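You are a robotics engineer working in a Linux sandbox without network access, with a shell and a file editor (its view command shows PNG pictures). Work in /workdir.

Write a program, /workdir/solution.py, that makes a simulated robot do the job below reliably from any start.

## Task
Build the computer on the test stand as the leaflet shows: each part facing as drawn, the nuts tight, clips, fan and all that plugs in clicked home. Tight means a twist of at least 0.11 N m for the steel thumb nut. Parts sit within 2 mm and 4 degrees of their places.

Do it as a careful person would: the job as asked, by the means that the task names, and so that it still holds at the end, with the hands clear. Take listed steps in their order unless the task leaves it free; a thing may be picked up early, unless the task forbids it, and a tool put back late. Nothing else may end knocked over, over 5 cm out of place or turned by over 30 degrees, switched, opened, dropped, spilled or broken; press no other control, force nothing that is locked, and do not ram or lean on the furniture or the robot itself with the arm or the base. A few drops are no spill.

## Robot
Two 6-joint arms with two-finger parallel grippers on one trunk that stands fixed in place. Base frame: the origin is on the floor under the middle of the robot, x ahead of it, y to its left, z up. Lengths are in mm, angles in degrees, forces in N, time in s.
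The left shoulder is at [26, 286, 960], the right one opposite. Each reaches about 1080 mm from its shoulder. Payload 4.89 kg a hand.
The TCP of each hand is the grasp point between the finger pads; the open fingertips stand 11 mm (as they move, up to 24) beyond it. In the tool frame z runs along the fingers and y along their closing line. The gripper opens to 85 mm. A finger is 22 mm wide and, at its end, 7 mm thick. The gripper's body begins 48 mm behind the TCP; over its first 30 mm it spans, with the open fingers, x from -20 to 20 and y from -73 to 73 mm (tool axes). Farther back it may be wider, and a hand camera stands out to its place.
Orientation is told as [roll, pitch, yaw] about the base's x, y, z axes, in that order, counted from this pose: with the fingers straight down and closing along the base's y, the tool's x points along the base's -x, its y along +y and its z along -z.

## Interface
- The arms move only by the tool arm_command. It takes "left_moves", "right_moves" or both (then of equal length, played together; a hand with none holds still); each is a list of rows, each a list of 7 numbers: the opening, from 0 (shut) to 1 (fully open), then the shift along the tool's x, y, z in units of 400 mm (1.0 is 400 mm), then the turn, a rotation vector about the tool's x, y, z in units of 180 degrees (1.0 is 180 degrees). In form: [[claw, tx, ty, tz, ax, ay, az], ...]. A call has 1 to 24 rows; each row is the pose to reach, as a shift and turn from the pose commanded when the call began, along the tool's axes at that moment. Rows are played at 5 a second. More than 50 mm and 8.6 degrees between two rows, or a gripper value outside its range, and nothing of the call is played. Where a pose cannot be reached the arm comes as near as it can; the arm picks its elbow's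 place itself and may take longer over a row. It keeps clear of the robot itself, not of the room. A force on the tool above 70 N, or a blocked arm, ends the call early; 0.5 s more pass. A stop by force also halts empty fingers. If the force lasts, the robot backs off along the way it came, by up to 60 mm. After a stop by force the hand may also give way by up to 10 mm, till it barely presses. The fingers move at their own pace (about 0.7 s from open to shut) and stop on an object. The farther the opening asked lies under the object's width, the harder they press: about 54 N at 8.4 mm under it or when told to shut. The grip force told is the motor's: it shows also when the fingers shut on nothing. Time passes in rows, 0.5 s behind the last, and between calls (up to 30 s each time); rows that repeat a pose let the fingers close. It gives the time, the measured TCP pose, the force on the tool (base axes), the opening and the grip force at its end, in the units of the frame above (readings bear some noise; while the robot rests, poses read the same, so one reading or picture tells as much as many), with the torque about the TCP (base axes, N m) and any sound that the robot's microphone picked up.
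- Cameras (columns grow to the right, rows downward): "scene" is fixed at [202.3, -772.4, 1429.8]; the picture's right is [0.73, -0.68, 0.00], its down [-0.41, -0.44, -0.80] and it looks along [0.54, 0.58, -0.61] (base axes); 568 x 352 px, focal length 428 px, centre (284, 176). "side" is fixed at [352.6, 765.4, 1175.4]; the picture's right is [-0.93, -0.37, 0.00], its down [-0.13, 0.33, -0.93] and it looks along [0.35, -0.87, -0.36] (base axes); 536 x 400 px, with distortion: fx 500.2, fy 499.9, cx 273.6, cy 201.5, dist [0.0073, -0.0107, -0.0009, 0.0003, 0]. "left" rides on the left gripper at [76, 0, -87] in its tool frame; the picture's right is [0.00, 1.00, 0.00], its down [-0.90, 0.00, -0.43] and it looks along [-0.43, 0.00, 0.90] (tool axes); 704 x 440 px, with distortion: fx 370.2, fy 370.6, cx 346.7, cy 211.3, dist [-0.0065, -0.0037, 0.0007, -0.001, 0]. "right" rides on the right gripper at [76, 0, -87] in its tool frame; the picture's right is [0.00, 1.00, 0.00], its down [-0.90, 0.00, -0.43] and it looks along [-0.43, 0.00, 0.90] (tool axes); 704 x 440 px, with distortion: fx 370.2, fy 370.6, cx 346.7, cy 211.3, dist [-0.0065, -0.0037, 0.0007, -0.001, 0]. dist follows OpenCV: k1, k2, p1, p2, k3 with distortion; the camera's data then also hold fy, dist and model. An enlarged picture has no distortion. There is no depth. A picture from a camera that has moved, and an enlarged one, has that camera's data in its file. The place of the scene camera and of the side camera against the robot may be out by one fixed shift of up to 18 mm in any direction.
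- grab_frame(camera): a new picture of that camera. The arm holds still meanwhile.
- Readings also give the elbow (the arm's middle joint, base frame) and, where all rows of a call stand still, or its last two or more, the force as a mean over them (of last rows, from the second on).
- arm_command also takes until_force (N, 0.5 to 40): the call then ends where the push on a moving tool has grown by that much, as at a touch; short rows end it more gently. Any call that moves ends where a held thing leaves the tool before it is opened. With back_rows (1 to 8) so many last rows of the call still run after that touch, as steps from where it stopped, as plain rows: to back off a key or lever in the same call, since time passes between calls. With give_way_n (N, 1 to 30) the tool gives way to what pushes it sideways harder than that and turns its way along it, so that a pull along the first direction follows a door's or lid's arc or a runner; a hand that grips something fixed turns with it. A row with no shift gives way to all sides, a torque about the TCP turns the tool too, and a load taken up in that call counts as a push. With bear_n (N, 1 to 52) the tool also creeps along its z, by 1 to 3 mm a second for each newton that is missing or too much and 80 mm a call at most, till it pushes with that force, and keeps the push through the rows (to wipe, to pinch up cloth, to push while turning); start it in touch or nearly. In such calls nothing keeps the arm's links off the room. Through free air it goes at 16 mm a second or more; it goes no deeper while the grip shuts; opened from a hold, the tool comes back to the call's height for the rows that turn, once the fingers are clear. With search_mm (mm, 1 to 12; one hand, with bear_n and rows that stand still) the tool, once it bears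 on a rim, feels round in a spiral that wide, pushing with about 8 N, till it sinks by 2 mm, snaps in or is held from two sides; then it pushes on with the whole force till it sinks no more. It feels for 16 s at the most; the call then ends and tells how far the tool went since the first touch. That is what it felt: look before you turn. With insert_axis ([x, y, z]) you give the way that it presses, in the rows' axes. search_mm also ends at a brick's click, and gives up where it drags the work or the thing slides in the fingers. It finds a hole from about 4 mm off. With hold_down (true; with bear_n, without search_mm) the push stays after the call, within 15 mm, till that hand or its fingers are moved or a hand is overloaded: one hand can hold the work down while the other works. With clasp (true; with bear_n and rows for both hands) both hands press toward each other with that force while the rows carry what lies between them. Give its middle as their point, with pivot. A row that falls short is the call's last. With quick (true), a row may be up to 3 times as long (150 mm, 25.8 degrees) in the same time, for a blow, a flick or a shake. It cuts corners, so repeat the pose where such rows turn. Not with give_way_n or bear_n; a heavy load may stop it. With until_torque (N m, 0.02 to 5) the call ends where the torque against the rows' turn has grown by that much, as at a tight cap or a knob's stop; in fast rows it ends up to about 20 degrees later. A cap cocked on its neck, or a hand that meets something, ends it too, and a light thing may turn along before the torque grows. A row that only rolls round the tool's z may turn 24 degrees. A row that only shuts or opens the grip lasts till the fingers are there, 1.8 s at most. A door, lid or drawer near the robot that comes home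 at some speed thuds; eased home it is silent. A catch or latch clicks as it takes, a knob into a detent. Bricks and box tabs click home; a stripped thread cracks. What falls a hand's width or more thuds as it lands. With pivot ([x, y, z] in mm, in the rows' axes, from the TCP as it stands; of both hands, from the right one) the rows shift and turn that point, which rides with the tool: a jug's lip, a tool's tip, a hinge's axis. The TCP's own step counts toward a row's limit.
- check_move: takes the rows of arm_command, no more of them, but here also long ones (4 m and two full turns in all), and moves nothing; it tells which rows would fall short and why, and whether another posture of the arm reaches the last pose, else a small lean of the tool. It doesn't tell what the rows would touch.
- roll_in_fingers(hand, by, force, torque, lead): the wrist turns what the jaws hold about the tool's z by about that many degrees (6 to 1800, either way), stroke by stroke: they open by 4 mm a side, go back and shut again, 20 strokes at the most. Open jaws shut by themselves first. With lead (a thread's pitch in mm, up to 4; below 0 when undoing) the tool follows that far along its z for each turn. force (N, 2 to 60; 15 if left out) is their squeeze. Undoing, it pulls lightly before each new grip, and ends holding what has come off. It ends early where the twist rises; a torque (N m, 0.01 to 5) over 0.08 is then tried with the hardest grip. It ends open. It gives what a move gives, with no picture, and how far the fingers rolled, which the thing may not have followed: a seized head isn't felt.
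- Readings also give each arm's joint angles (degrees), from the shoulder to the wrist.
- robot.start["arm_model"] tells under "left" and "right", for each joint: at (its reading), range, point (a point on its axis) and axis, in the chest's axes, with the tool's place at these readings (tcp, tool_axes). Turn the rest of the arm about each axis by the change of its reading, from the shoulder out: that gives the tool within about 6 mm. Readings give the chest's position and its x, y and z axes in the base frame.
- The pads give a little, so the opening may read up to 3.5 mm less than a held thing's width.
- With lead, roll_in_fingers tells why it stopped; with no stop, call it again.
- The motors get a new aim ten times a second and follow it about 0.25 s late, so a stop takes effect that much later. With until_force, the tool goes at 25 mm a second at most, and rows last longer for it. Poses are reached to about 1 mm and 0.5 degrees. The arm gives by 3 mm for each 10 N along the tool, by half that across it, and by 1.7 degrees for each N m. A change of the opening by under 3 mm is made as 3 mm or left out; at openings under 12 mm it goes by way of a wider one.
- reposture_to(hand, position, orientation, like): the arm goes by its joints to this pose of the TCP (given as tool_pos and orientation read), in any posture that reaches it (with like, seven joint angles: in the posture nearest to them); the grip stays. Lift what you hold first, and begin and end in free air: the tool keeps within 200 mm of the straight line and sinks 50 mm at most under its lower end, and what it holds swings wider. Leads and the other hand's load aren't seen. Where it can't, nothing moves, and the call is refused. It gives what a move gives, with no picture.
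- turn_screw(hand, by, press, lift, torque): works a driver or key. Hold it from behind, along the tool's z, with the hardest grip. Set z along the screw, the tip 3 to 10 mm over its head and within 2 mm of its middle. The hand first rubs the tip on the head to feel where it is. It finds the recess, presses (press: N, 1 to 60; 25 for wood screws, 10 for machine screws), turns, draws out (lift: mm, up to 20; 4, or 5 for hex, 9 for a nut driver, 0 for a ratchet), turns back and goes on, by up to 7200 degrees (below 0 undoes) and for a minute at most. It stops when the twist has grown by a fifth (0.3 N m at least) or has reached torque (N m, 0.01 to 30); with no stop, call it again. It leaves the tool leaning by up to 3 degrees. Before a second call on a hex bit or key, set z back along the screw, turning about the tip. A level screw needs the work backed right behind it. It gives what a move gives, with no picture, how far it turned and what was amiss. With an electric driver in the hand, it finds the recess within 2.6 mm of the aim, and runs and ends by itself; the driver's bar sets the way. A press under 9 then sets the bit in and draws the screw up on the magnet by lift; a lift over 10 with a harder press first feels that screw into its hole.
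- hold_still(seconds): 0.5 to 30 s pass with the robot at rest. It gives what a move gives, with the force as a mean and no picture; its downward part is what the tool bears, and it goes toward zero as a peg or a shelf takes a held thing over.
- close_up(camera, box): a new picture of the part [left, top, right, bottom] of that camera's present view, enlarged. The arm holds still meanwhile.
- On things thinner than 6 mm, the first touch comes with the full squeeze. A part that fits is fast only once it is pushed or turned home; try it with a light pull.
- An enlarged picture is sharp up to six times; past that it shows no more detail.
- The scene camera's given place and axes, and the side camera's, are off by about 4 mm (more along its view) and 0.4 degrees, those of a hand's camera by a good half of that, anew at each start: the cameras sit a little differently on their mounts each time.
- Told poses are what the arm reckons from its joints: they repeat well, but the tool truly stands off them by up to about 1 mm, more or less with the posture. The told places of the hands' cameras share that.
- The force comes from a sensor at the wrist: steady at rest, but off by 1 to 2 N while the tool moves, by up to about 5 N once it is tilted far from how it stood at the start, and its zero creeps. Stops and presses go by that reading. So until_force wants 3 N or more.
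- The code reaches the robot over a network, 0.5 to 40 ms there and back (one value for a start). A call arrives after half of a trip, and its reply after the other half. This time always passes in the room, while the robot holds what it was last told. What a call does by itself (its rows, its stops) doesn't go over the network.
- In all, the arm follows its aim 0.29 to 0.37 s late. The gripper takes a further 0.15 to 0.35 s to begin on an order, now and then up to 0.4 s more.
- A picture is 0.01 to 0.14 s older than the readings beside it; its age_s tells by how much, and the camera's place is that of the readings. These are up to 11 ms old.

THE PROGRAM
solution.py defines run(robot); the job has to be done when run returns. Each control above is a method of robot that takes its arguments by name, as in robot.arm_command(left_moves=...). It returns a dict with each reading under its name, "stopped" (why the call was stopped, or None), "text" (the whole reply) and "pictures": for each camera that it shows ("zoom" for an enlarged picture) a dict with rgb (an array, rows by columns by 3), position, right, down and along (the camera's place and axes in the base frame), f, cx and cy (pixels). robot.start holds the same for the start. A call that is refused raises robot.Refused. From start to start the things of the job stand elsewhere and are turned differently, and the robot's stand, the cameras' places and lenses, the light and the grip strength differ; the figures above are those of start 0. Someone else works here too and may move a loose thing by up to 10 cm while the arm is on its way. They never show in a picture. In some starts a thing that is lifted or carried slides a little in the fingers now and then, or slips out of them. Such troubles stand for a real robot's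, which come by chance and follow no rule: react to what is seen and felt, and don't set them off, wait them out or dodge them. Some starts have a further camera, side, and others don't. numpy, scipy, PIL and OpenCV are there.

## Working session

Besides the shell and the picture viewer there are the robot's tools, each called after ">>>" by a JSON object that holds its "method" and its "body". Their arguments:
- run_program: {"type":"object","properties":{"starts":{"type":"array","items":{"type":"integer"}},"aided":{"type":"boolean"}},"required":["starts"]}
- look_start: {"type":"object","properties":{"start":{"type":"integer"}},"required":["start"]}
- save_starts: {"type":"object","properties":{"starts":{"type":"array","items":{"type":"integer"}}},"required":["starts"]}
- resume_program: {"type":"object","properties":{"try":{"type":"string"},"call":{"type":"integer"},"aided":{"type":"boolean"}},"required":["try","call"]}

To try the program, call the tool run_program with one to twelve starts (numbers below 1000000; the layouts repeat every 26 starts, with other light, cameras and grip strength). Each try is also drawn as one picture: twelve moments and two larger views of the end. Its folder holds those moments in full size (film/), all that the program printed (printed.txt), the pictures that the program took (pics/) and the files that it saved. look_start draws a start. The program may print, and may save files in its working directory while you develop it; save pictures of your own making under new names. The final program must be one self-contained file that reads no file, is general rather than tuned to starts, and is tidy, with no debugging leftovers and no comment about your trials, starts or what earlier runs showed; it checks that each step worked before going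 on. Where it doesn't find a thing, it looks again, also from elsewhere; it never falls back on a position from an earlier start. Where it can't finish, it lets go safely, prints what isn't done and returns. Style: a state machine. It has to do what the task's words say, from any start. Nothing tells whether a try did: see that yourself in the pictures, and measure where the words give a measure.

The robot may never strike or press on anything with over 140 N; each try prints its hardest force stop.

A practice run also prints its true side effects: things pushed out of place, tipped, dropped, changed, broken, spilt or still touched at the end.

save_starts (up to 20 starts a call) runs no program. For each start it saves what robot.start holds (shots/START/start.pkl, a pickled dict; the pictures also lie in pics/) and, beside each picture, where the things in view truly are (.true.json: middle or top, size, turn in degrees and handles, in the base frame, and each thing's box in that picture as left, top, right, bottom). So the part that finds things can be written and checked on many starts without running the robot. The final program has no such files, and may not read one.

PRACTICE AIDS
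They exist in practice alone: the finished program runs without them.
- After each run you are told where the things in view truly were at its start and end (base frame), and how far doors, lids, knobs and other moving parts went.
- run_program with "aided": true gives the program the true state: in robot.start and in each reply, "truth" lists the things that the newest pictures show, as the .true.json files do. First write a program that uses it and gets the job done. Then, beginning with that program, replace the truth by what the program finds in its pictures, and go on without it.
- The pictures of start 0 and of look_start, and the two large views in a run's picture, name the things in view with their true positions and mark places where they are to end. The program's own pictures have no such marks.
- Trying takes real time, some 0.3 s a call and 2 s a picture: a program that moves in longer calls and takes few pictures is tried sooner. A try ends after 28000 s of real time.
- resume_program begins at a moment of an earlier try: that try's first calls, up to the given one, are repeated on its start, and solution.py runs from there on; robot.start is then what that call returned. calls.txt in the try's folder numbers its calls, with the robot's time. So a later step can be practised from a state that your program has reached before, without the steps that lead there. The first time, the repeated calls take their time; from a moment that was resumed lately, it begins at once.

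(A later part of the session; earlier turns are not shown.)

View /tmp/m.png

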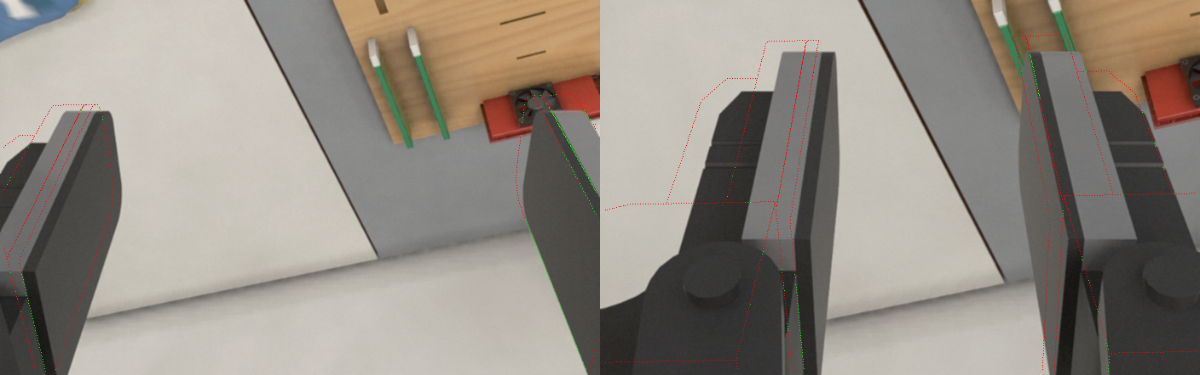

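```bash
cd /workdir; cat src/l_calib.py; grep -n "calibrate" src/*.py exp/wrap.py
```

```text
# ----------------------------------------------------------------------------
# Calibrating a hand's camera.
# ----------------------------------------------------------------------------

def calibrate(arm, pad_views, stand_views, stand, reaches):
    """Find the camera's true mount from pictures of the own finger pads and of the stand.  Gives the stand's pose."""
    shape = stand_shape()
    loose = np.r_[[4.0] * 3, [0.5] * 3, [20.0] * 3, 0.05, 0.05, 5.0]
    for reach in reaches:
        terms = []
        for view in pad_views + stand_views:
            view.camera = view.tool @ arm.mount
            if view in stand_views:
                samples = EdgeSamples(shape, stand, view, reach)
            else:
                bare = View(view.rgb, view.focal, view.centre, view.camera, view.gain)
                samples = EdgeSamples(*view.blockers[0], bare, reach / 2, view.blockers[1:])
            if samples.count > 3:
                of_camera = -samples.jacobian(view.position) @ np.kron(np.eye(2), view.camera[:3, :3])
                terms.append((samples, np.hstack([of_camera, samples.jacobian(stand[:3, 3]) * (view in stand_views)])))
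        so_far = inverse(arm.told_mount) @ arm.mount
        lean = rot_vector(rot_between(EZ, stand[:3, 2]))
        bias = -np.r_[so_far[:3, 3], rot_vector(so_far), 0, 0, 0, lean] / loose ** 2
        change = anneal(terms, np.diag(loose ** -2.0), bias, 0.6 * reach)
        arm.mount = arm.mount @ pose(change[:3], rot_from_vector(change[3:6]))
        stand = moved(stand, change[6:], stand[:3, 3])
    for view in pad_views + stand_views:
        view.camera = view.tool @ arm.mount
    return stand
src/l_calib.py:7:def calibrate(arm, pad_views, stand_views, stand, reaches):
src/n_crew.py:93:    def calibrate_cameras(self):
src/n_crew.py:112:            found.append((calibrate(arm, pad_views, views, rough, (8, 5, 3, 2, 1.2, 0.8)), views))
src/p_job.py:106:    def calibrate(self):
src/p_job.py:112:        crew.calibrate_cameras()
exp/wrap.py:64:hook(globals(),'calibrate',lambda r,x,arm,p,s,*a:L('  calib',arm.name,len(s),show(inverse(arm.told_mount)@arm.mount),'stand',show(r),'gain',np.round(arm.gain*100)))
```

```bash
cd /workdir; cat /tmp/cal_lib.py; cat /tmp/t6.py; wc -l src/*.py
```

```text
exec(open('/workdir/tools/ck.py').read().replace("sys.argv[0].endswith","False and sys.argv[0].endswith"))
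L=lambda *a:None
C=pickle.load(open('/tmp/cal.pkl','rb'))
class A: pass
def load(c):
    a=A(); a.told_mount=a.mount=c['told']; a.name=c['name']
    def mk(im,f,ce,tool,op):
        v=View(cv2.imdecode(im,1),f,ce,tool@a.mount,c['gain']); v.tool=tool; v.blockers=[(pad_shape(op),tool),(finger_shape(op),tool)]; return v
    return a,[mk(*x) for x in c['pads']],[mk(*x) for x in c['views']]
def bare(v): return View(v.rgb,v.focal,v.centre,v.camera,v.gain)
def quality(pads,views,stand):
    return edge_quality(STAND.shape,stand,views,())[0],np.mean([edge_quality(*v.blockers[0],[bare(v)],v.blockers[1:])[0] for v in pads])
exec(open('/tmp/cal_lib.py').read())
R=lambda im:cv2.resize(im,(600,375))
for k,cs in C.items():
    if not k.startswith('059'): continue
    t=''
    for c in cs:
        a,pads,views=load(c)
        for v in pads+views: v.camera=v.tool@c['mount']
        q=quality(pads,views,c['stand'])
        t+=f" | q {q[0]:.2f} {q[1]:.2f} rough {distance(c['rough'],c['stand'])[0]:4.1f} {distance(c['rough'],c['stand'])[1]:.1f}"
        if '112' in k and c['name']=='right':
            cv2.imwrite('/tmp/m.png',np.hstack([R(overlay(bare(p),p.blockers)) for p in pads]))
    print(k,'diff',np.round(distance(cs[0]['stand'],cs[1]['stand']),1),t)
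   136 src/a_geom.py
    76 src/b_kin.py
   140 src/c_solid.py
   236 src/d_models.py
   302 src/e_fit.py
    85 src/f_clear.py
   245 src/g_kinds.py
   257 src/h_detect.py
   331 src/i_scene.py
   180 src/j_arm.py
   105 src/k_travel.py
    31 src/l_calib.py
   414 src/m_plan.py
   163 src/n_crew.py
   369 src/o_hands.py
   308 src/p_job.py
  3378 total
```

```bash
cd /workdir; cat src/n_crew.py; cat src/e_fit.py
```

```text
# ----------------------------------------------------------------------------
# Both arms in the scene: getting about and looking.
# ----------------------------------------------------------------------------

# Changes to a wished view's tilt, azimuth and range, the smallest first.
WISH_CHANGES = sorted(itertools.product((0, 14, -14, 27, 40), (0, 20, -20, 40, -40, 65, -65, 95, -95), (0, 70, 160, 300)),
                      key=lambda change: abs(change[0]) / 14 + abs(change[1]) / 30 + change[2] / 70)
SURVEY_PLACES = [(x, y) for k, x in enumerate(range(-450, 451, 150)) for y in (-175, -5, 165)[::1 - 2 * (k % 2)]
                 if y < 100 or abs(x) > 160]
SIGHT_RADIUS = 125.0
VIEW_GAP, VIEW_HEIGHT = 18.0, 48.0


def look_for_stand(arms, swings):
    """Draw both arms back and find the stand from high above.  Gives its rough pose, or None."""
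    def swing(arm, angle):
        arm.arrive(arm.kinematics.forward(postures_between(arm.kinematics, arm.posture, home_posture(angle))), FULL_OPENING)

    views = []
    for arm in arms:
        swing(arm, HOME_SWING)
    for arm in arms:
        own = []
        for angle in swings:
            swing(arm, angle)
            own.append(arm.look())
        swing(arm, HOME_SWING)
        arm.gain[:] = 1.25 * bench_gain(own)
        views += own
    return find_stand(views)


class Lookout:
    """Moves the arms through free air, one at a time, and finds things with their cameras."""

    def __init__(self, arms, scene):
        self.arms, self.scene, self.planner = arms, scene, Planner(scene, arms)
        self.other = self.planner.other

    def nearest_arm(self, point):
        return min(self.arms, key=lambda arm: length(arm.kinematics.base - point) + 1e4 * bool(arm.grasp))

    def _in_the_way(self, arm):
        other = self.other(arm)
        return Boxes.joined([self.scene.obstacles(), other.boxes(other.posture, other.opening, other.grasp)])

    def _fly(self, arm, goal, opening):
        rows = find_route(arm, goal, arm.opening if opening is None else opening, self._in_the_way(arm), self.scene.level)
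        if rows:
            later = arm.asked if opening is None else opening
            arm.arrive(rows, np.where(np.arange(len(rows)) < len(rows) // 2, min(arm.asked, later), later))
        return bool(rows)

    def park(self, arm):
        """Send an empty hand home."""
        home = arm.kinematics.forward(home_posture())
        if not arm.grasp and distance(arm.aim, home)[0] > 20:
            self._fly(arm, home, FULL_OPENING)

    def travel(self, arm, goal, opening=None):
        """Bring a hand to a pose, with the other arm out of its way."""
        self.park(self.other(arm))
        if not self._fly(arm, goal, opening):
            raise Trouble(f"there is no clear way for the {arm.name} arm")

    def observe(self, arm, point, half, wish, targets=None, but=None):
        """A picture of a point from as near a wished (tilt, azimuth, range) as reach and a clear sight allow, or None."""
        other = self.other(arm)
        self.park(other)
        eyes = [eye_at(point, *vec(*wish) + change) for change in WISH_CHANGES if wish[0] + change[0] < 72]
        screens = Boxes.joined([other.boxes(other.posture, other.opening)]
                               + [thing.boxes() for thing in self.scene.things if thing is not but and not thing.held])
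        obstacles = Boxes.joined([self._in_the_way(arm), Boxes.at([(*BENCH_AREA, (0, VIEW_HEIGHT - VIEW_GAP))], self.scene.stand.pose)])

        @functools.cache
        def hidden(k):
            return np.mean(sight_lines(eyes[k], [point] if targets is None else targets).gaps(screens, 1) < 0)

        def roomy_viewpoints():
            for least, most in ((-1, 0.15), (0.15, 0.6), (0.6, 1)):
                for k, eye in enumerate(eyes):
                    tools = viewpoints(arm, eye, point)[:8] if least < hidden(k) <= most else []
                    if len(tools):
                        yield from tools[arm.boxes(arm.kinematics.solve(tools), FULL_OPENING).gaps(obstacles, VIEW_GAP) >= VIEW_GAP][:2]

        for tool in itertools.islice(roomy_viewpoints(), 10):
            if self._fly(arm, tool, FULL_OPENING):
                return arm.look(point, half)
        return None

    def calibrate_cameras(self):
        """Find each camera's mount and colour balance, and with them the exact poses of stand and leaflet."""
        stand, found = self.scene.stand, []
        for arm in self.arms:
            self.park(self.other(arm))
            pad_views = []
            for opening in (70, 25):
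                arm.set_opening(opening)
                pad_views.append(arm.look(apply(arm.pose, 5 * EZ), max(22, 0.42 * opening)))
            middle = stand.pose[:3, 3] + 10 * EZ
            toward = heading(arm.kinematics.base - middle)
            views = [self.observe(arm, middle, None, (32, toward + turn, 300), but=stand) for turn in (-65, 0, 65)]
            views = [view for view in views if view]
            if not views:
                raise Trouble(f"the {arm.name} camera cannot get a view of the stand")
            arm.gain[:] = bench_gain(views, stand.pose)
            for view in views:
                view.gain = arm.gain
            rough = fit_shape(STAND.shape, stand.pose, views, 30, finest=4)
            found.append((calibrate(arm, pad_views, views, rough, (8, 5, 3, 2, 1.2, 0.8)), views))
        ranges = [np.mean([length(view.position - middle) for view in views]) for _, views in found]
        mean = blend(found[0][0], found[1][0], ranges[0] ** 4 / (ranges[0] ** 4 + ranges[1] ** 4))
        stand.pose = pose(mean[:3, 3], rot(EZ, heading(mean[:3, 0])))
        self.scene.fit_leaflet(found[0][1] + found[1][1])

    def sweep(self, places, tilt, turn, range_mm):
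        """Pictures of places, from a side that is turned from the robot's, as sights for Scene.discover."""
        sights = []
        for place in sorted(places, key=lambda place: self.nearest_arm(place).name):
            arm = self.nearest_arm(place)
            view = self.observe(arm, place, None, (tilt, heading(arm.kinematics.base - place) + turn, range_mm), [place + 45 * EZ])
            if view:
                sights.append((view, place, SIGHT_RADIUS * range_mm / 255))
        return sights

    def survey(self, tilt, turn, shift):
        """Sights of the whole bench."""
        return self.sweep(apply(self.scene.stand.pose, [(x + shift, y, 6) for x, y in SURVEY_PLACES]), tilt, turn, 255)

    def close_views(self, thing):
        """Two enlarged pictures of a thing; a lying clip is seen from one of its ends."""
        arm, shape = self.nearest_arm(thing.centre), thing.kind.shape
        toward = arm.kinematics.base - thing.centre
        tilt, azimuth, apart = 28, heading(toward), 55
        if thing.kind is CLIP and abs(thing.pose[2, 2]) < 0.7:
            tilt, azimuth, apart = 45, heading(thing.pose[:3, 2] * np.sign(thing.pose[:3, 2] @ toward)), 28
        corners = apply(thing.pose, shape.corners)
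        targets = 0.8 * corners[np.argsort(corners[:, 2])[4:]] + 0.2 * thing.centre + 3 * EZ
        views = [self.observe(arm, thing.centre, shape.radius + 30, (tilt, azimuth + turn, 190 + 0.6 * shape.radius), targets, thing)
                 for turn in (-apart, apart)]
        return [view for view in views if view]

    def locate(self, thing, least):
        """Find a loose thing exactly, and those of its near neighbours that show well.  Tells whether it is there."""
        views = self.close_views(thing)
        if not views or not self.scene.relocate(thing, views, least):
            return False
        for other in self.scene.near(thing.centre, thing.kind.shape.radius + 15, thing):
            beside = other.loose and not other.exact and other.boxes().gaps(thing.boxes(), 22)[0] < 22
            if beside and len(best_views(views, other.centre)) > 1:
                self.scene.relocate(other, views, 0.6)
        return True

    def register(self, view, base, point, held=()):
        """Correct a view's place by the stand or the board as it shows round a point.  Gives the correction."""
        radius = 75 if base.kind is BOARD else 200
        others = list(held) + [thing.body for thing in self.scene.near(point, radius, base) if thing.kind.grips]
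        seen = fit_shape(base.kind.shape, base.pose, [view], 3, (base.pose, stiffness(1.5, 0.4)), others, (point, radius))
        correction = base.pose @ inverse(seen)
        view.camera, view.blockers = correction @ view.camera, [(shape, correction @ placed) for shape, placed in view.blockers]
        return correction


# ----------------------------------------------------------------------------
# Pictures, and fitting shapes to their edges.
# ----------------------------------------------------------------------------

DARK, BRIGHT = math.log(55), math.log(220)


def colour_features(rgb):
    """Log brightness, and two colour ratios that shading leaves alone."""
    logs = np.log(np.maximum(np.asarray(rgb, np.float32), 0) + np.float32(12))
    red, green, blue = logs[..., 0], logs[..., 1], logs[..., 2]
    return np.stack([(red + green + blue) / 3, red - green, (red + green) / 2 - blue], -1)


class View:
    """One undistorted picture with its camera; camera is the pose of right, down and along."""

    def __init__(self, rgb, focal, centre, camera, gain):
        self.rgb, self.focal, self.centre, self.camera, self.gain = rgb, focal, np.asarray(centre, float), camera, gain
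        self.height, self.width = rgb.shape[:2]
        self.blockers = []
        self.tool = None
        self._known = np.zeros((self.height // 3, self.width // 3, 3), np.uint8)

    @property
    def position(self):
        return self.camera[:3, 3]

    def project(self, points):
        local = (np.asarray(points, float) - self.position) @ self.camera[:3, :3]
        depth = local[..., 2]
        return self.centre + self.focal * local[..., :2] / np.maximum(depth, 1.0)[..., None], depth

    def rays(self, pixels):
        flat = (np.asarray(pixels, float) - self.centre) / self.focal
        return np.concatenate([flat, np.ones(flat.shape[:-1] + (1,))], -1) @ self.camera[:3, :3].T

    def on_level(self, pixels, level):
        rays = self.rays(pixels)
        return self.position + rays * ((level - self.position[2]) / np.minimum(rays[..., 2:], -1e-3))

    def holds(self, pixels, border=0):
        return ((pixels[..., 0] >= border) & (pixels[..., 0] <= self.width - 1 - border)
                & (pixels[..., 1] >= border) & (pixels[..., 1] <= self.height - 1 - border))

    def _finger_mask(self):
        """Every fourth pixel that the own fingers hide."""
        mask = np.zeros((self.height // 4 + 1, self.width // 4 + 1), np.uint8)
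        for shape, placed in self.blockers:
            for solid in shape.solids:
                corners = np.clip(self.project(apply(placed, solid.vertices))[0] / 4, -5000, 5000)
                cv2.fillConvexPoly(mask, cv2.convexHull(corners.astype(np.int32)), 1)
        return cv2.dilate(mask, np.ones((3, 3))) > 0

    def behind_fingers(self, pixels):
        cells = (np.clip(pixels, 0, (self.width - 1, self.height - 1)) / 4).astype(int)
        return self._finger_mask[cells[..., 1], cells[..., 0]]

    def discount(self, bodies):
        """Note the colours that known bodies show, at every third pixel: there they tell little of other things."""
        pixels = 1.0 + 3 * np.indices(self._known.shape[:2])[::-1].reshape(2, -1).T
        self._known = np.uint8(trace(bodies, self, pixels)[2].reshape(self._known.shape))

    def novelty(self, pixels, colour):
        """How much it counts if pixels show a colour."""
        cells = (np.clip(pixels, 0, (self.width - 3, self.height - 3)) / 3).astype(int)
        known = self._known[cells[..., 1], cells[..., 0]]
        return np.where(known.any(-1) & (length(known - np.float32(colour)) < 50), 0.35, 1.0)

    def scale_at(self, point):
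        """Pixels to the millimetre at a point."""
        return self.focal / max(float((point - self.position) @ self.camera[:3, 2]), 20.0)

    def features(self, stride):
        balanced = self.rgb * self.gain
        glare = cv2.inRange(self.rgb, (235, 235, 235), (255, 255, 255)) > 0
        balanced[glare] = 255 * np.min(self.gain)
        return colour_features(cv2.GaussianBlur(balanced, (0, 0), 0.8 * stride))

    def grain(self, stride):
        """The size of feature steps that noise makes."""
        rows = self.features(stride)[::8]
        return float(np.percentile(np.linalg.norm(rows[:, 2 * stride:] - rows[:, :-2 * stride], axis=2), 50))

    def sample(self, pixels, stride=1):
        grid = pixels.astype(np.float32).reshape(len(pixels), -1, 2)
        values = cv2.remap(self.features(stride), grid, None, cv2.INTER_LINEAR, borderMode=cv2.BORDER_REPLICATE)
        return values.reshape(pixels.shape[:-1] + (3,))


def expected_features(colour, normal):
    """Features of a surface colour under light from above, and how much its shade, gloss and tint may vary."""
    lit = np.clip(normal[..., 2:], 0, 1)
    shade = 1.7 - 0.7 * lit
    glossy, deep = (np.all(colour == special, -1, keepdims=True) for special in (STEEL, HOLE))
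    return np.concatenate([colour_features(colour * (0.62 + 0.38 * lit)), shade, 0.3 * glossy, shade + 0.7 * glossy + 5 * deep], -1)


def colour_match(seen, expected):
    """From 1 for a colour as expected down to 0.  A face in the shade may take on the glow of wood."""
    brightness, warm, yellow, shade, gloss, slack = (expected[..., k] for k in range(6))
    tint = np.hypot(warm, yellow)
    scale = np.clip((seen[..., 1] * warm + seen[..., 2] * yellow) / np.maximum(tint ** 2, 1e-3), 0.6, 1.3)
    warmer, yellower = seen[..., 1] - scale * warm, seen[..., 2] - scale * yellow
    glow = np.clip(0.6 * warmer + 0.8 * yellower, 0, 0.5 * (shade - 1))
    off_colour = ((warmer - 0.6 * glow) ** 2 + (yellower - 0.8 * glow) ** 2) / (0.1 * (slack + tint)) ** 2
    gap = np.abs(np.clip(seen[..., 0], DARK, BRIGHT) - np.clip(brightness, DARK, BRIGHT))
    off_brightness = (np.maximum((gap - gloss) / shade - 0.15, 0) / 0.33) ** 2
    return np.exp(-0.5 * np.minimum(off_colour + off_brightness, 30))


class EdgeSamples:
    """Points on the edges that a placed shape shows in a view, with the evidence found across each."""

    def __init__(self, shape, placed, view, reach, others=(), budget=500, region=None):
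        self.view = view
        pixels_per_mm = view.scale_at(apply(placed, shape.centre) if region is None else region[0])
        self.stride = int(min(4, max(1, math.ceil(reach * pixels_per_mm / 16))))
        self._place(shape, placed, budget, region)
        if len(self.points):
            self._keep_visible([(shape, placed)] + list(others) + view.blockers)
        self.count = len(self.points)
        if self.count:
            self._measure(int(min(24, max(4, reach * pixels_per_mm / self.stride))))

    def _place(self, shape, placed, budget, region):
        view = self.view
        eye = apply(inverse(placed), view.position)
        facing = np.einsum("efk,ek->ef", shape.edge_normals, eye - shape.edge_ends.mean(1)) > 0
        edges = np.flatnonzero(np.where(shape.edge_smooth, facing[:, 0] != facing[:, 1], facing.any(1)))
        ends = apply(placed, shape.edge_ends[edges])
        pixels, _ = view.project(ends)
        lengths = np.minimum(np.linalg.norm(pixels[:, 1] - pixels[:, 0], axis=1), 4000)
        bounds = np.r_[0, np.cumsum(lengths)]
        marks = np.arange(1.0, bounds[-1], 3.0)
        which = np.searchsorted(bounds, marks) - 1
        share = (marks - bounds[which]) / lengths[which]
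        tangents = (ends[:, 1] - ends[:, 0])[which]
        points = ends[which, 0] + share[:, None] * tangents
        pixels, depth = view.project(points)
        keep = view.holds(pixels, 4) & (depth > 20)
        if region is not None:
            keep &= np.linalg.norm(points - region[0], axis=1) < region[1]
        keep = np.flatnonzero(keep)
        keep = keep[::max(1, len(keep) // (2 * budget))]
        self.edge = edges[which[keep]]
        self.points, self.pixels, self.depth = points[keep], pixels[keep], depth[keep]
        along = view.project(self.points + tangents[keep] * 1e-3)[0] - self.pixels
        along /= np.maximum(np.linalg.norm(along, axis=1, keepdims=True), 1e-12)
        self.across = np.column_stack([-along[:, 1], along[:, 0]])

    def _keep_visible(self, bodies):
        count = len(self.points)
        gap = 1.5 * self.stride
        sides = np.vstack([self.pixels - gap * self.across, self.pixels + gap * self.across])
        depth, owner, colour, normal = trace(bodies, self.view, sides)
        expected = expected_features(colour, normal).reshape(2, count, -1)
        depth, owner, normal = depth.reshape(2, count), owner.reshape(2, count), normal.reshape(2, count, 3)
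        slack = 0.4 + 5 * gap * self.depth / self.view.focal + 2.5 * bodies[0][0].edge_smooth[self.edge]
        behind = np.minimum(depth - self.depth, 1e3)
        keep = (behind.min(0) > -slack) & ((np.abs(behind) < slack) & (owner == 0)).any(0)
        known = owner >= 0
        change = np.linalg.norm((expected[0] - expected[1])[:, :3], axis=1)
        crease = np.sum(normal[0] * normal[1], axis=1) < 0.9
        keep &= ~known.all(0) | (change > 0.08) | crease | (behind.max(0) > 2 * slack + 1)
        self.clear = np.where(known.all(0), np.clip(change / 0.35, 0.25, 1.0), 1.0)[keep]
        self.expected, self.known = expected[:, keep], known[:, keep]
        for name in ("edge", "points", "pixels", "depth", "across"):
            setattr(self, name, getattr(self, name)[keep])

    def _measure(self, steps):
        """Score each place along each sample's cross line as that sample's edge."""
        stride, rim = self.stride, 3
        line = np.arange(-steps - rim, steps + rim + 1) * float(stride)
        along = np.column_stack([self.across[:, 1], -self.across[:, 0]])[:, None] * stride
        pixels = self.pixels[:, None] + line[None, :, None] * self.across[:, None]
        profile = sum(self.view.sample(pixels + k * along, stride) for k in (-1.5, 0, 1.5)) / 3
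        slope = np.linalg.norm(profile[:, 2:] - profile[:, :-2], axis=2)[:, rim - 2:len(line) - rim]
        before, here, after = slope[:, :-2], slope[:, 1:-1], slope[:, 2:]
        peak = (here >= before) & (here > after)
        self.offsets = line[rim:-rim] + stride * peak * 0.5 * (before - after) / np.minimum(before - 2 * here + after, -1e-6)
        floor = 0.02 + 2 * self.view.grain(stride)
        strength = here ** 2 / (here ** 2 + (1.5 * floor) ** 2) * (here > floor)
        sides = (profile[:, :-2 * rim], profile[:, 2 * rim:])
        match = [colour_match(side, self.expected[k][:, None]) for k, side in enumerate(sides)]
        for k in (0, 1):
            other = colour_match(sides[k], self.expected[1 - k][:, None])
            match[k] = np.where(self.known[k][:, None], match[k], 1 - 0.4 * other)
        self.scores = peak * strength * (0.05 + 0.95 * match[0] * match[1]) * self.view.holds(pixels[:, rim:-rim], 2)

    def pixel_gradient(self):
        """Change of each sample's place along its cross line for a shift of its point."""
        camera = self.view.camera[:3, :3]
        flat = (self.pixels - self.view.centre) / self.view.focal
        local = np.column_stack([self.across, -np.sum(self.across * flat, axis=1)])
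        return (local * (self.view.focal / self.depth)[:, None]) @ camera.T

    def jacobian(self, pivot):
        """The same for a shift of the shape and a turn, in degrees, about a pivot."""
        gradient = self.pixel_gradient()
        return np.hstack([gradient, np.radians(np.cross(self.points - pivot, gradient))])

    def pull(self, predicted, spread):
        """Where each sample's edge most likely lies, and how sure that is."""
        near = self.scores * np.exp(-0.5 * ((self.offsets - predicted[:, None]) / spread) ** 2)
        total = near.sum(1)
        return (near * self.offsets).sum(1) / np.maximum(total, 1e-9), self.clear * total / (total + 0.25)

    def agreement(self, tolerance):
        """For each sample, the score of an edge within the tolerance, in pixels, of its place."""
        return (self.scores * (np.abs(self.offsets) <= tolerance)).max(1)


def moved(placed, change, pivot):
    """The pose after a change of a shift and a turn about a pivot."""
    turn = rot_from_vector(change[3:])
    return pose(pivot + change[:3] + turn @ (placed[:3, 3] - pivot), turn @ placed[:3, :3])


def change_between(start, end, pivot):
    """The change that moved() needs to take start to end."""
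    step = end @ inverse(start)
    return np.r_[apply(step, pivot) - pivot, rot_vector(step)]


def stiffness(shift, turn, axes=None):
    """Information matrix for spreads along and about the given axes (the base's by default)."""
    axes = np.eye(3) if axes is None else axes[:3, :3]
    matrix = np.zeros((6, 6))
    for block, spread in ((slice(0, 3), shift), (slice(3, 6), turn)):
        matrix[block, block] = axes @ np.diag(np.broadcast_to(np.asarray(spread, float), 3) ** -2.0) @ axes.T
    return matrix


def anneal(terms, information, bias, first_spread):
    """Solve for the change that lays samples on edges; terms are (samples, jacobian), spreads in mm."""
    change = np.zeros(len(bias))
    for spread in np.geomspace(first_spread, first_spread / 3.5, 6):
        matrix, target = information.copy(), bias.copy()
        for samples, jacobian in terms:
            pixels = max(spread * samples.view.focal / float(np.median(samples.depth)), 0.9 * samples.stride)
            found, sureness = samples.pull(jacobian @ change, pixels)
            weight = sureness / pixels ** 2 * min(1.0, 60.0 / samples.count)
            matrix += jacobian.T @ (jacobian * weight[:, None])
            target += jacobian.T @ (weight * found)
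        change = np.linalg.solve(matrix, target)
    return change


def fit_shape(shape, start, views, reach, prior=None, others=(), region=None, budget=500, finest=0.6):
    """Lay a shape's edges on those in the views, from a start that is within reach (mm).  Gives its pose.

    prior is (pose, information); region is (point, radius) and limits the edges used.
    """
    anchor, information = prior if prior is not None else (start, stiffness(3 * reach, 12))
    placed, reaches = start, [reach]
    while reaches[-1] > finest:
        reaches.append(max(reaches[-1] * 0.5, finest))
    for reach in reaches:
        pivot = apply(placed, shape.centre) if region is None else region[0]
        found = [EdgeSamples(shape, placed, view, reach, others, budget, region) for view in views]
        terms = [(samples, samples.jacobian(pivot)) for samples in found if samples.count > 3]
        bias = information @ change_between(placed, anchor, pivot)
        placed = moved(placed, anneal(terms, information, bias, 0.6 * reach), pivot)
    return placed


def edge_quality(shape, placed, views, others, budget=500, tolerance=0.3):
    """The share of a placed shape's edges that the views confirm, and the number of samples behind that."""
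    total = weight = 0.0
    for view in views:
        samples = EdgeSamples(shape, placed, view, tolerance, others, budget)
        if samples.count:
            pixels = max(1.2, tolerance * view.focal / float(np.median(samples.depth)))
            total += float(samples.clear @ np.minimum(samples.agreement(pixels) / 0.5, 1))
            weight += float(samples.clear.sum())
    return total / max(weight, 1.0), int(weight)


def colour_quality(shape, placed, views, others=()):
    """How well the faces of a placed shape show their colours, from 0 to 1; small patches count much."""
    colours, matches = [np.zeros((0, 3))], [np.zeros(0)]
    for view in views:
        corners = np.clip(view.project(apply(placed, shape.corners))[0], 0, (view.width - 1, view.height - 1))
        xs, ys = np.linspace(corners.min(0), corners.max(0), 36).T
        pixels = np.stack(np.meshgrid(xs, ys), -1).reshape(-1, 2)
        _, owner, colour, normal = trace([(shape, placed)] + list(others) + view.blockers, view, pixels)
        seen = owner == 0
        if seen.any() and np.ptp(corners, axis=0).min() > 2:
            colours.append(colour[seen])
            expected = expected_features(colour[seen], normal[seen])
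            matches.append(colour_match(view.sample(pixels[seen], 1), expected) * view.novelty(pixels[seen], colour[seen]))
    _, patch, sizes = np.unique(np.concatenate(colours), axis=0, return_inverse=True, return_counts=True)
    if not len(sizes):
        return 0.0
    means = np.bincount(patch.ravel(), np.concatenate(matches)) / sizes
    return float(np.exp(np.average(np.log(0.1 + 0.9 * means), weights=np.sqrt(sizes))))
```

```bash
cd /workdir; cat src/o_hands.py
```

```text
# ----------------------------------------------------------------------------
# Handling: picking up, laying down, passing over, fitting, pressing and tightening.
# ----------------------------------------------------------------------------

TOUCH, DRAG, WIGGLE = 4.0, 7.0, 1.3
THREAD_START = 4.3
THREAD_TURN = 2150.0
NUT_OPENING = NUT_WIDTH + 5
SNUG, TIGHT = 0.12, 0.2
FIRM_PUSHES, ROCKING_PUSHES, HARD_PUSHES = (22, 30, 37, 43, 48), (45, 51), (54, 58, 62)
FINGERTIP_PUSHES = (15, 27, 38, 47, 54, 60, 65)


class Push:
    """A hand that bears down on a point of a part, on its way to a goal."""

    def __init__(self, arm, goal, point):
        self.arm, self.goal, self.point = arm, goal, point
        self.snaps, self.centre = arm.snaps, vec(0, 0, 0)

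    @property
    def clicked(self):
        return self.arm.snaps > self.snaps

    @property
    def height(self):
        return self.arm.pose[2, 3] - self.goal[2, 3]

    def _aim(self, force):
        offset = self.centre + self.height * EZ
        return self.arm.bearing(shifted(self.goal, offset), self.point + offset, -force * EZ)

    def _hold(self, aims):
        if self.arm.play(aims) and not self.clicked:
            raise Trouble("the push was stopped")

    def bear(self, forces, low, wiggle=0.0):
        """Push with growing forces, each for as long as the part sinks, till a click or till it is low enough."""
        ring = wiggle * direction(np.arange(0, 360, 45))
        for force in forces:
            before = np.inf
            while low < self.height < before - 1.2 and not self.clicked:
                before, aim = self.height, self._aim(force)
                self._hold([aim, *shifted(aim, ring[:8 * bool(wiggle)]), aim, aim])

    def rock(self, forces, axis, low):
        """Push with growing forces while tipping the part to and fro about an axis, till a click or till it is low enough."""
        for force, angle in itertools.product(forces, (3, -3, 0)):
            if self.height > low and not self.clicked:
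                self._hold([turned(self._aim(force), axis, angle, self.point + 5 * EZ)] * 3)

    def slide(self, angle):
        """Slide the part outward along a heading, under a light push.  Gives how far off the goal it gets."""
        aim = self._aim(7)
        self.arm.follow([aim] * 2)
        self.arm.play(shifted(aim, direction(angle) * vec(1, 2, 3, 4, 4)[:, None]), until_force=8)
        return (self.arm.pose[:3, 3] - self.goal[:3, 3]) * (1, 1, 0)

    def seek(self, headings):
        """Slide the part along headings till it sinks.  Tells whether it is in a hole."""
        start, held = self.height, 0
        for angle in headings:
            place = self.slide(angle)
            if self.height < start - 0.9 or self.clicked:
                self.centre = place
                return True
            held += length(place - self.centre) < 1.6
            if held == 4:
                return True
        return False

    def is_caught(self):
        """Whether the part is held from all sides."""
        places = np.array([self.slide(angle) for angle in (0, 120, 240)])
        self.centre = places.mean(0)
        return length(places - self.centre).max() < 1.4

    def ease(self):
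        self.arm.follow([self._aim(0.5)] * 2)


class Twist:
    """A hand that turns a nut on its stud.  The arm gives to the nut in each grip, which shows better where the stud is."""

    def __init__(self, arm, tool, centre):
        self.arm, self.tool, self.centre, self.seen = arm, tool, centre, centre
        self.step = 22.5 if angle_between(tool[:3, 2], -EZ) < 0.1 else 7.5

    def _arc(self, start, end, step):
        angles = np.linspace(start, end, math.ceil(abs(end - start) / step) + 1)
        return [turned(self.tool, EZ, -angle, self.centre) for angle in angles]

    def _follow_the_nut(self):
        closing = self.arm.pose[:3, 1] * (1, 1, 0)
        offset = self.centre + 0.7 * closing * ((self.arm.pose[:3, 3] - self.centre) @ closing) - self.seen
        centre = self.seen + offset * min(1.0, 1.5 / max(length(offset), 0.1))
        self.tool, self.centre = shifted(self.tool, centre - self.centre), centre

    def stroke(self, angle, firmly):
        """Go back, grip and turn.  Tells whether the nut withstood; one that does may also push light fingers aside."""
        arm = self.arm
        back = [arm.aim] + self._arc((heading(self.tool[:3, 1]) - heading(arm.aim[:3, 1]) + 45) % 360 - 45, 0, self.step)
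        arm.follow(back + [self.tool] * 3, [NUT_OPENING] * (len(back) + 1) + [0 if firmly else NUT_WIDTH - 3.5] * 2)
        if not arm.grips(NUT_WIDTH - 1):
            raise Trouble("the nut is not on its stud")
        self._follow_the_nut()
        if max(distance(arm.pose, arm.aim)) > 2:
            arm.aim = arm.pose
        arc = self._arc(0, angle, 3 if firmly else self.step)
        stop = arm.play(arc, until_torque=TIGHT if firmly else SNUG) or ""
        pushed_aside = "left the tool" in stop or min(distance(arm.pose, np.array(arc))[0]) > 2.5
        if not pushed_aside:
            self._follow_the_nut()
        return "torque" in stop or (pushed_aside and not firmly)


class Crew(Lookout):
    """Handles the parts.  Each skill checks its outcome and raises Trouble where that is wrong."""

    @property
    def holder(self):
        return next((arm for arm in self.arms if arm.grasp), None)

    def widest(self, tool, grasp, margins=(14, 10, 7)):
        """The widest useful opening for which there is room round a grasp and on the way to it."""
        tools = backed(tool, vec(0, 8, 18, 30)[:, None])
        obstacles = Boxes.joined([self.scene.obstacles([grasp.thing]), Boxes.at(grasp.thing.kind.shape.hull, tool @ grasp.hold)])
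        openings = np.minimum(grasp.width + vec(*margins), FULL_OPENING)
        roomy = (opening for opening in openings if Boxes.at(finger_spans(opening), tools, 0).gaps(obstacles, 1)[0] > 0.8
                 and Boxes.at(body_spans(opening), tools, 0).gaps(self.scene.obstacles([grasp.thing]), 3)[0] > 2)
        return next(roomy, min(grasp.width + 4.5, FULL_OPENING))

    def _close_in(self, arm, tool, grasp, deeper=0.0):
        """Feel the way from before a thing to its grasp, or a little deeper, and shut the fingers; they draw back if that fails."""
        opening = arm.asked
        arm.settle(backed(tool, APPROACH - 10))
        short = 0.0
        if arm.feel(shifted(tool, -deeper * EZ), 6):
            short = (tool[:3, 3] - arm.pose[:3, 3]) @ tool[:3, 2]
            arm.follow([backed(arm.pose, 0.8)] * 2)
        if short < 2.5:
            arm.set_opening(0)
            if arm.grips(grasp.width, grasp.exact):
                return
        arm.let_go(opening)
        raise Trouble("the fingers met something on their way" if short >= 2.5 else "the fingers did not shut on the part as planned")

    def pick(self, way):
        arm, grasp, thing = way.arm, way.grasp, way.grasp.thing
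        kind, placed = thing.kind, way.tool @ grasp.hold
        trust, deeper = 0.5 ** len(thing.failed_grasps), min(1.3 * len(thing.failed_grasps), 2.6)
        thing.failed_grasps.append(way.tool)
        self.travel(arm, backed(way.tool, APPROACH), self.widest(way.tool, grasp))
        views, others = [arm.look(thing.centre, kind.shape.radius + 14)], self.scene.occluders(kind, placed, thing)
        placed = fit_shape(kind.shape, placed, views, 2.5, (placed, stiffness(0.8, 0.8)), others)
        in_sight = edge_quality(kind.shape, placed, views, others)[1] > 25
        if in_sight and judge(kind, placed, views, others) < 0.45 * trust * min(thing.score, 0.8):
            raise Trouble(f"the {kind.name} is no longer where it was")
        self._close_in(arm, placed @ inverse(grasp.hold), grasp, deeper)
        arm.grasp, thing.held, thing.pose = grasp, True, placed
        arm.draw_back(EZ, LIFT)
        if not arm.grips(grasp.width, grasp.exact):
            raise Trouble(f"the {kind.name} did not come along")
        thing.failed_grasps.pop()

    def nudge(self, way, thing):
        """Set shut fingertips down behind a thing or on it, and move it over what it lies on."""
        arm, ahead = way.arm, unit(way.shift)
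        thing.failed_grasps.append(way.tool)
        self.travel(arm, backed(way.tool, 25), 0)
        arm.settle(backed(way.tool, 22))
        if arm.feel(backed(way.tool, -6 if way.on_top else -0.5), TOUCH, 3):
            tips = apply(arm.pose, fingertip_reach(0) * EZ)
            arm.follow([arm.bearing(arm.pose, tips, -DRAG * EZ) if way.on_top else shifted(arm.pose, EZ)] * 2)
        start = arm.pose[:3, 3]
        arm.feel(shifted(arm.aim, way.shift), 12 + DRAG * way.on_top)
        thing.pose, thing.exact = shifted(thing.pose, max((arm.pose[:3, 3] - start) @ ahead - 4, 0) * ahead), False
        arm.draw_back(EZ if way.on_top else -ahead, 4)
        arm.draw_back(-arm.aim[:3, 2], 25)

    def still_holds(self, arm):
        """Whether a hand has its thing; the opening tells, but for thin things, which have to be seen."""
        grasp, kind = arm.grasp, arm.grasp.thing.kind
        if arm.opening > 1.5 or grasp.width > 5:
            return arm.opening > 1.5
        views = [arm.look(apply(arm.held_pose, kind.shape.centre), kind.shape.radius + 10)]
        return self._fit_held(arm.pose, grasp, views, ())[0] > POSSIBLE

    def put_down(self, way):
        arm, thing = way.arm, way.grasp.thing
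        self.travel(arm, shifted(way.tool, 18 * EZ))
        if arm.feel(shifted(way.tool, -8 * EZ), TOUCH):
            arm.follow([shifted(arm.pose, 0.7 * EZ)] * 2)
        thing.failed_grasps = []
        arm.let_go(self.widest(arm.pose, way.grasp))

    def lay_off(self, arm):
        """Get rid of a held thing: on a free spot, or else gently on whatever is under it."""
        try:
            way = self.planner.way_down(arm, arm.grasp, arm.grasp.thing.pose)
            if way:
                self.put_down(way)
        finally:
            if arm.grasp:
                arm.feel(shifted(arm.aim, (self.scene.level - arm.aim[2, 3]) * EZ), TOUCH)
                arm.let_go(min(arm.opening + 12, FULL_OPENING))

    @staticmethod
    def _fit_held(tool, grasp, views, others):
        """Fit a held thing to views, nearby first and then as if it had slid.  Gives (score, pose)."""
        kind, start = grasp.thing.kind, tool @ grasp.hold
        results = []
        for reach, shift, turn in ((3, (1.5, 0.5, 1.5), (1.5, 3, 1.5)), (10, (6, 0.7, 6), (3, 12, 3))):
            placed = fit_shape(kind.shape, start, views, reach, (start, stiffness(shift, turn, tool)), others, budget=350)
            results.append((judge(kind, placed, views, others) * (0.93 if results else 1), placed))
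            if results[0][0] > 0.7:
                break
        return max(results, key=lambda result: result[0])

    def pass_over(self, way):
        """Bring a held thing to a meeting place, where the other hand takes it."""
        taker, giver, thing = way.arm, self.other(way.arm), way.grasp.thing
        shape, giving = thing.kind.shape, giver.grasp
        self.travel(giver, way.tool @ way.grasp.hold @ inverse(giving.hold))
        self.travel(taker, backed(way.tool, APPROACH + 10), self.widest(way.tool, way.grasp))
        views = [arm.look(apply(giver.held_pose, shape.centre), shape.radius + 14) for arm in (taker, giver)]
        views[0].blockers += giver.hand()
        score, placed = self._fit_held(giver.pose, giving, views, ())
        if score < POSSIBLE:
            raise Trouble(f"the {thing.kind.name} is not in the hand as it should be")
        shift, turn = distance(placed, giver.held_pose)
        giving.hold = inverse(giver.pose) @ placed
        if shift > 5 or turn > 7:
            raise Trouble(f"the {thing.kind.name} has slid in the fingers")
        placed = fit_shape(shape, placed, views[:1], 2, (placed, stiffness(0.8, 0.5)))
        self._close_in(taker, placed @ inverse(way.grasp.hold), way.grasp)
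        giver.grasp, taker.grasp = None, way.grasp
        giver.let_go(self.widest(giver.pose, giving))
        if not taker.grips(way.grasp.width):
            raise Trouble(f"the {thing.kind.name} was lost between the hands")

    def _measure(self, arm, base, seat):
        """See a held part over its seat with both cameras and correct its hold.  Gives the seat as this arm reckons it."""
        grasp, kind, watcher = arm.grasp, arm.grasp.thing.kind, self.other(arm)
        point = (seat[:3, 3] + apply(arm.held_pose, kind.shape.centre)) / 2
        half = max(48, 0.9 * kind.shape.radius)
        views = [arm.look(point, half)]
        held = [(kind.shape, arm.held_pose)]
        targets = np.vstack([apply(arm.held_pose, kind.shape.corners[::2] * 0.8), seat[:3, 3] + kind.entry * EZ])
        own_side, near_side = heading(views[0].position - point), heading(watcher.kinematics.base - point)
        sides = sorted((own_side + 90, own_side - 90), key=lambda side: abs(wrap(side - near_side)))
        for side in [near_side - 40, near_side + 40] if kind is BOARD else [near_side + np.clip(wrap(sides[0] - near_side), -50, 50)]:
            view = self.observe(watcher, point, half, (52, side, 200 + kind.shape.radius), targets)
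            if view:
                view.blockers += arm.hand()
                views.append(view)
        self.park(watcher)
        corrections = [self.register(view, base, seat[:3, 3], held) for view in views]
        tool, others = corrections[0] @ arm.pose, self.scene.occluders(kind, arm.held_pose)
        score, placed = self._fit_held(tool, grasp, views, others)
        if score < POSSIBLE:
            raise Trouble(f"the {kind.name} is not in the hand as it should be")
        rivals = [(judge(kind, rival, views, others), rival) for rival in look_alikes(kind, placed)]
        placed = max([(1.2 * score, placed)] + rivals, key=lambda result: result[0])[1]
        grasp.hold = inverse(tool) @ placed
        return inverse(corrections[0]) @ seat

    def insert(self, way, base):
        """Bring a held part into its seat and let it go.  Tells whether it clicked."""
        arm, grasp, kind = way.arm, way.grasp, way.grasp.thing.kind
        self.travel(arm, shifted(way.tool, (kind.entry + HOVER + 6) * EZ))
        expected, seat = grasp.hold, way.tool @ grasp.hold
        seat = self._measure(arm, base, seat)
        shift, turn = distance(expected, grasp.hold)
        if turn > 12 or ((shift > 2.5 or turn > 4) and not self.planner.way_in(arm, grasp, seat)):
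            raise Trouble(f"the {kind.name} has slid in the fingers")
        if kind.turns == ROUND:
            seat = pose(seat[:3, 3], rot_between(arm.held_pose[:3, 2], seat[:3, 2]) @ arm.held_pose[:3, :3])
        goal = shifted(seat, THREAD_START * (kind is NUT) * EZ) @ inverse(grasp.hold)
        arm.settle(shifted(seat @ inverse(grasp.hold), (kind.entry + 3) * EZ))
        push, low = Push(arm, goal, seat[:3, 3]), -3 if kind.clicks else 0.7
        arm.feel(shifted(goal, -4 * EZ), TOUCH, 3)
        push.bear((9, 14), low, WIGGLE)
        slack = 1.2 * (kind.clicks or kind is PROCESSOR)
        found = push.clicked or push.height < 1.4 + slack
        if not found and push.seek(heading(seat[:3, 0]) + vec(0, 180, 90, 270, 45, 225, 135, 315)):
            push.bear((9, 14, 20, 26) if kind is MEMORY else (9, 14), max(low, 5.0 * (kind is MEMORY)), WIGGLE)
            found = push.height < (6.7 if kind is MEMORY else 5.8 if kind.clicks else 2.2 + slack)
        if kind.clicks and (found or push.height < 5.4):
            low = max(push.height - 8, low)
            push.bear(FIRM_PUSHES, low)
            push.rock(ROCKING_PUSHES * (kind is MEMORY), seat[:3, 0], low)
            push.bear(HARD_PUSHES, low)
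        if kind is NUT and found:
            found = push.is_caught()
            push.bear((9,), -THREAD_START / 2)
        push.ease()
        if kind is NUT and push.height < -THREAD_START / 2:
            grasp.hold, grasp.thing.pose = (spun(NUT, placed, rot(EY, 180)) for placed in (grasp.hold, arm.held_pose))
            raise Trouble("the nut slides over the thread, so it is upside down")
        if not (found or push.clicked):
            raise Trouble(f"the {kind.name} has not entered its seat")
        arm.let_go(self.widest(arm.pose, grasp, (10, 7)))
        return push.clicked

    def seat_error(self, thing, base, arm=None):
        """How a part stands off its seat: (sideways, height, turn); seen from where an arm is, or else from two sides."""
        kind, seat = thing.kind, thing.pose
        views = [arm.look(thing.centre, max(48, 0.9 * kind.shape.radius))] if arm else self.close_views(thing)
        for view in views:
            self.register(view, base, seat[:3, 3])
        others = self.scene.occluders(kind, seat, thing)
        prior = seat, stiffness((0.5, 0.5, 3) if arm else 3, (2, 2, 1.5) if arm else 5)
        placed = fit_shape(kind.shape, seat, views, 5, prior, others)
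        return kind.offset(placed, seat) if judge(kind, placed, views, others) >= 0.3 else (np.inf, np.inf, np.inf)

    def _come_over(self, arm, tool, opening, thing, base):
        """Bring a hand over a fitted part.  Gives what has to be done to poses there for this arm's reckoning."""
        self.travel(arm, shifted(tool, 14 * EZ), opening)
        return inverse(self.register(arm.look(thing.centre, 55), base, thing.pose[:3, 3]))

    def press(self, thing, base):
        """Press a part home with shut fingertips.  Tells whether it clicked."""
        way = self.planner.way_to_press(thing)
        if not way:
            raise Trouble(f"no fingertip gets at the {thing.kind.name}")
        arm = way.arm
        correction = self._come_over(arm, way.tool, 0, thing, base)
        goal = correction @ way.tool
        arm.settle(shifted(goal, 11 * EZ))
        push = Push(arm, goal, apply(correction @ thing.pose, EZ * thing.kind.shape.high[2]))
        if arm.feel(shifted(goal, -5 * EZ), TOUCH, 3):
            push.centre = (arm.pose[:3, 3] - goal[:3, 3]) * (1, 1, 0)
            push.bear(FINGERTIP_PUSHES if thing.kind.clicks else (10,), -3)
            push.ease()
        arm.draw_back(EZ, 20)
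        return push.clicked

    @staticmethod
    def _straddle(arm, tool):
        """Feel the open fingers down beside a nut, if need be a little to either side.  Gives that shift."""
        for shift in np.outer((0, 1.5, -1.5), tool[:3, 1]):
            arm.settle(shifted(tool, shift + 14 * EZ))
            if not arm.feel(shifted(tool, shift), 6) or arm.pose[2, 3] < tool[2, 3] + 2.5:
                return shift
        raise Trouble("the fingers met something beside the nut")

    def tighten(self, nut, base):
        """Turn a nut down its stud, stroke by stroke, until it withstands a firm twist.  Gives the way that did it, or None."""
        cost, tool, stroke, arm = min(((*self.planner.strokes(arm, nut), arm) for arm in self.arms), key=lambda arc: arc[0])
        if not np.isfinite(cost):
            raise Trouble("no hand can turn the nut")
        centre = apply(self._come_over(arm, tool, NUT_OPENING, nut, base), nut.pose[:3, 3])
        tool = shifted(tool, centre - nut.pose[:3, 3])
        try:
            shift = self._straddle(arm, tool)
            twist = Twist(arm, shifted(tool, shift), centre + shift)
            total = withstood = 0
            while withstood < 3 and (withstood or total < 2.5 * THREAD_TURN):
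                firmly = withstood > 0 or total > 1.25 * THREAD_TURN
                angle = min(stroke, 60) if firmly else stroke
                withstood = withstood + 1 if twist.stroke(angle, firmly) else 0
                total += angle
            return Way(cost, arm, tool, None) if withstood else None
        finally:
            arm.aim = arm.pose
            arm.let_go(NUT_OPENING)
```

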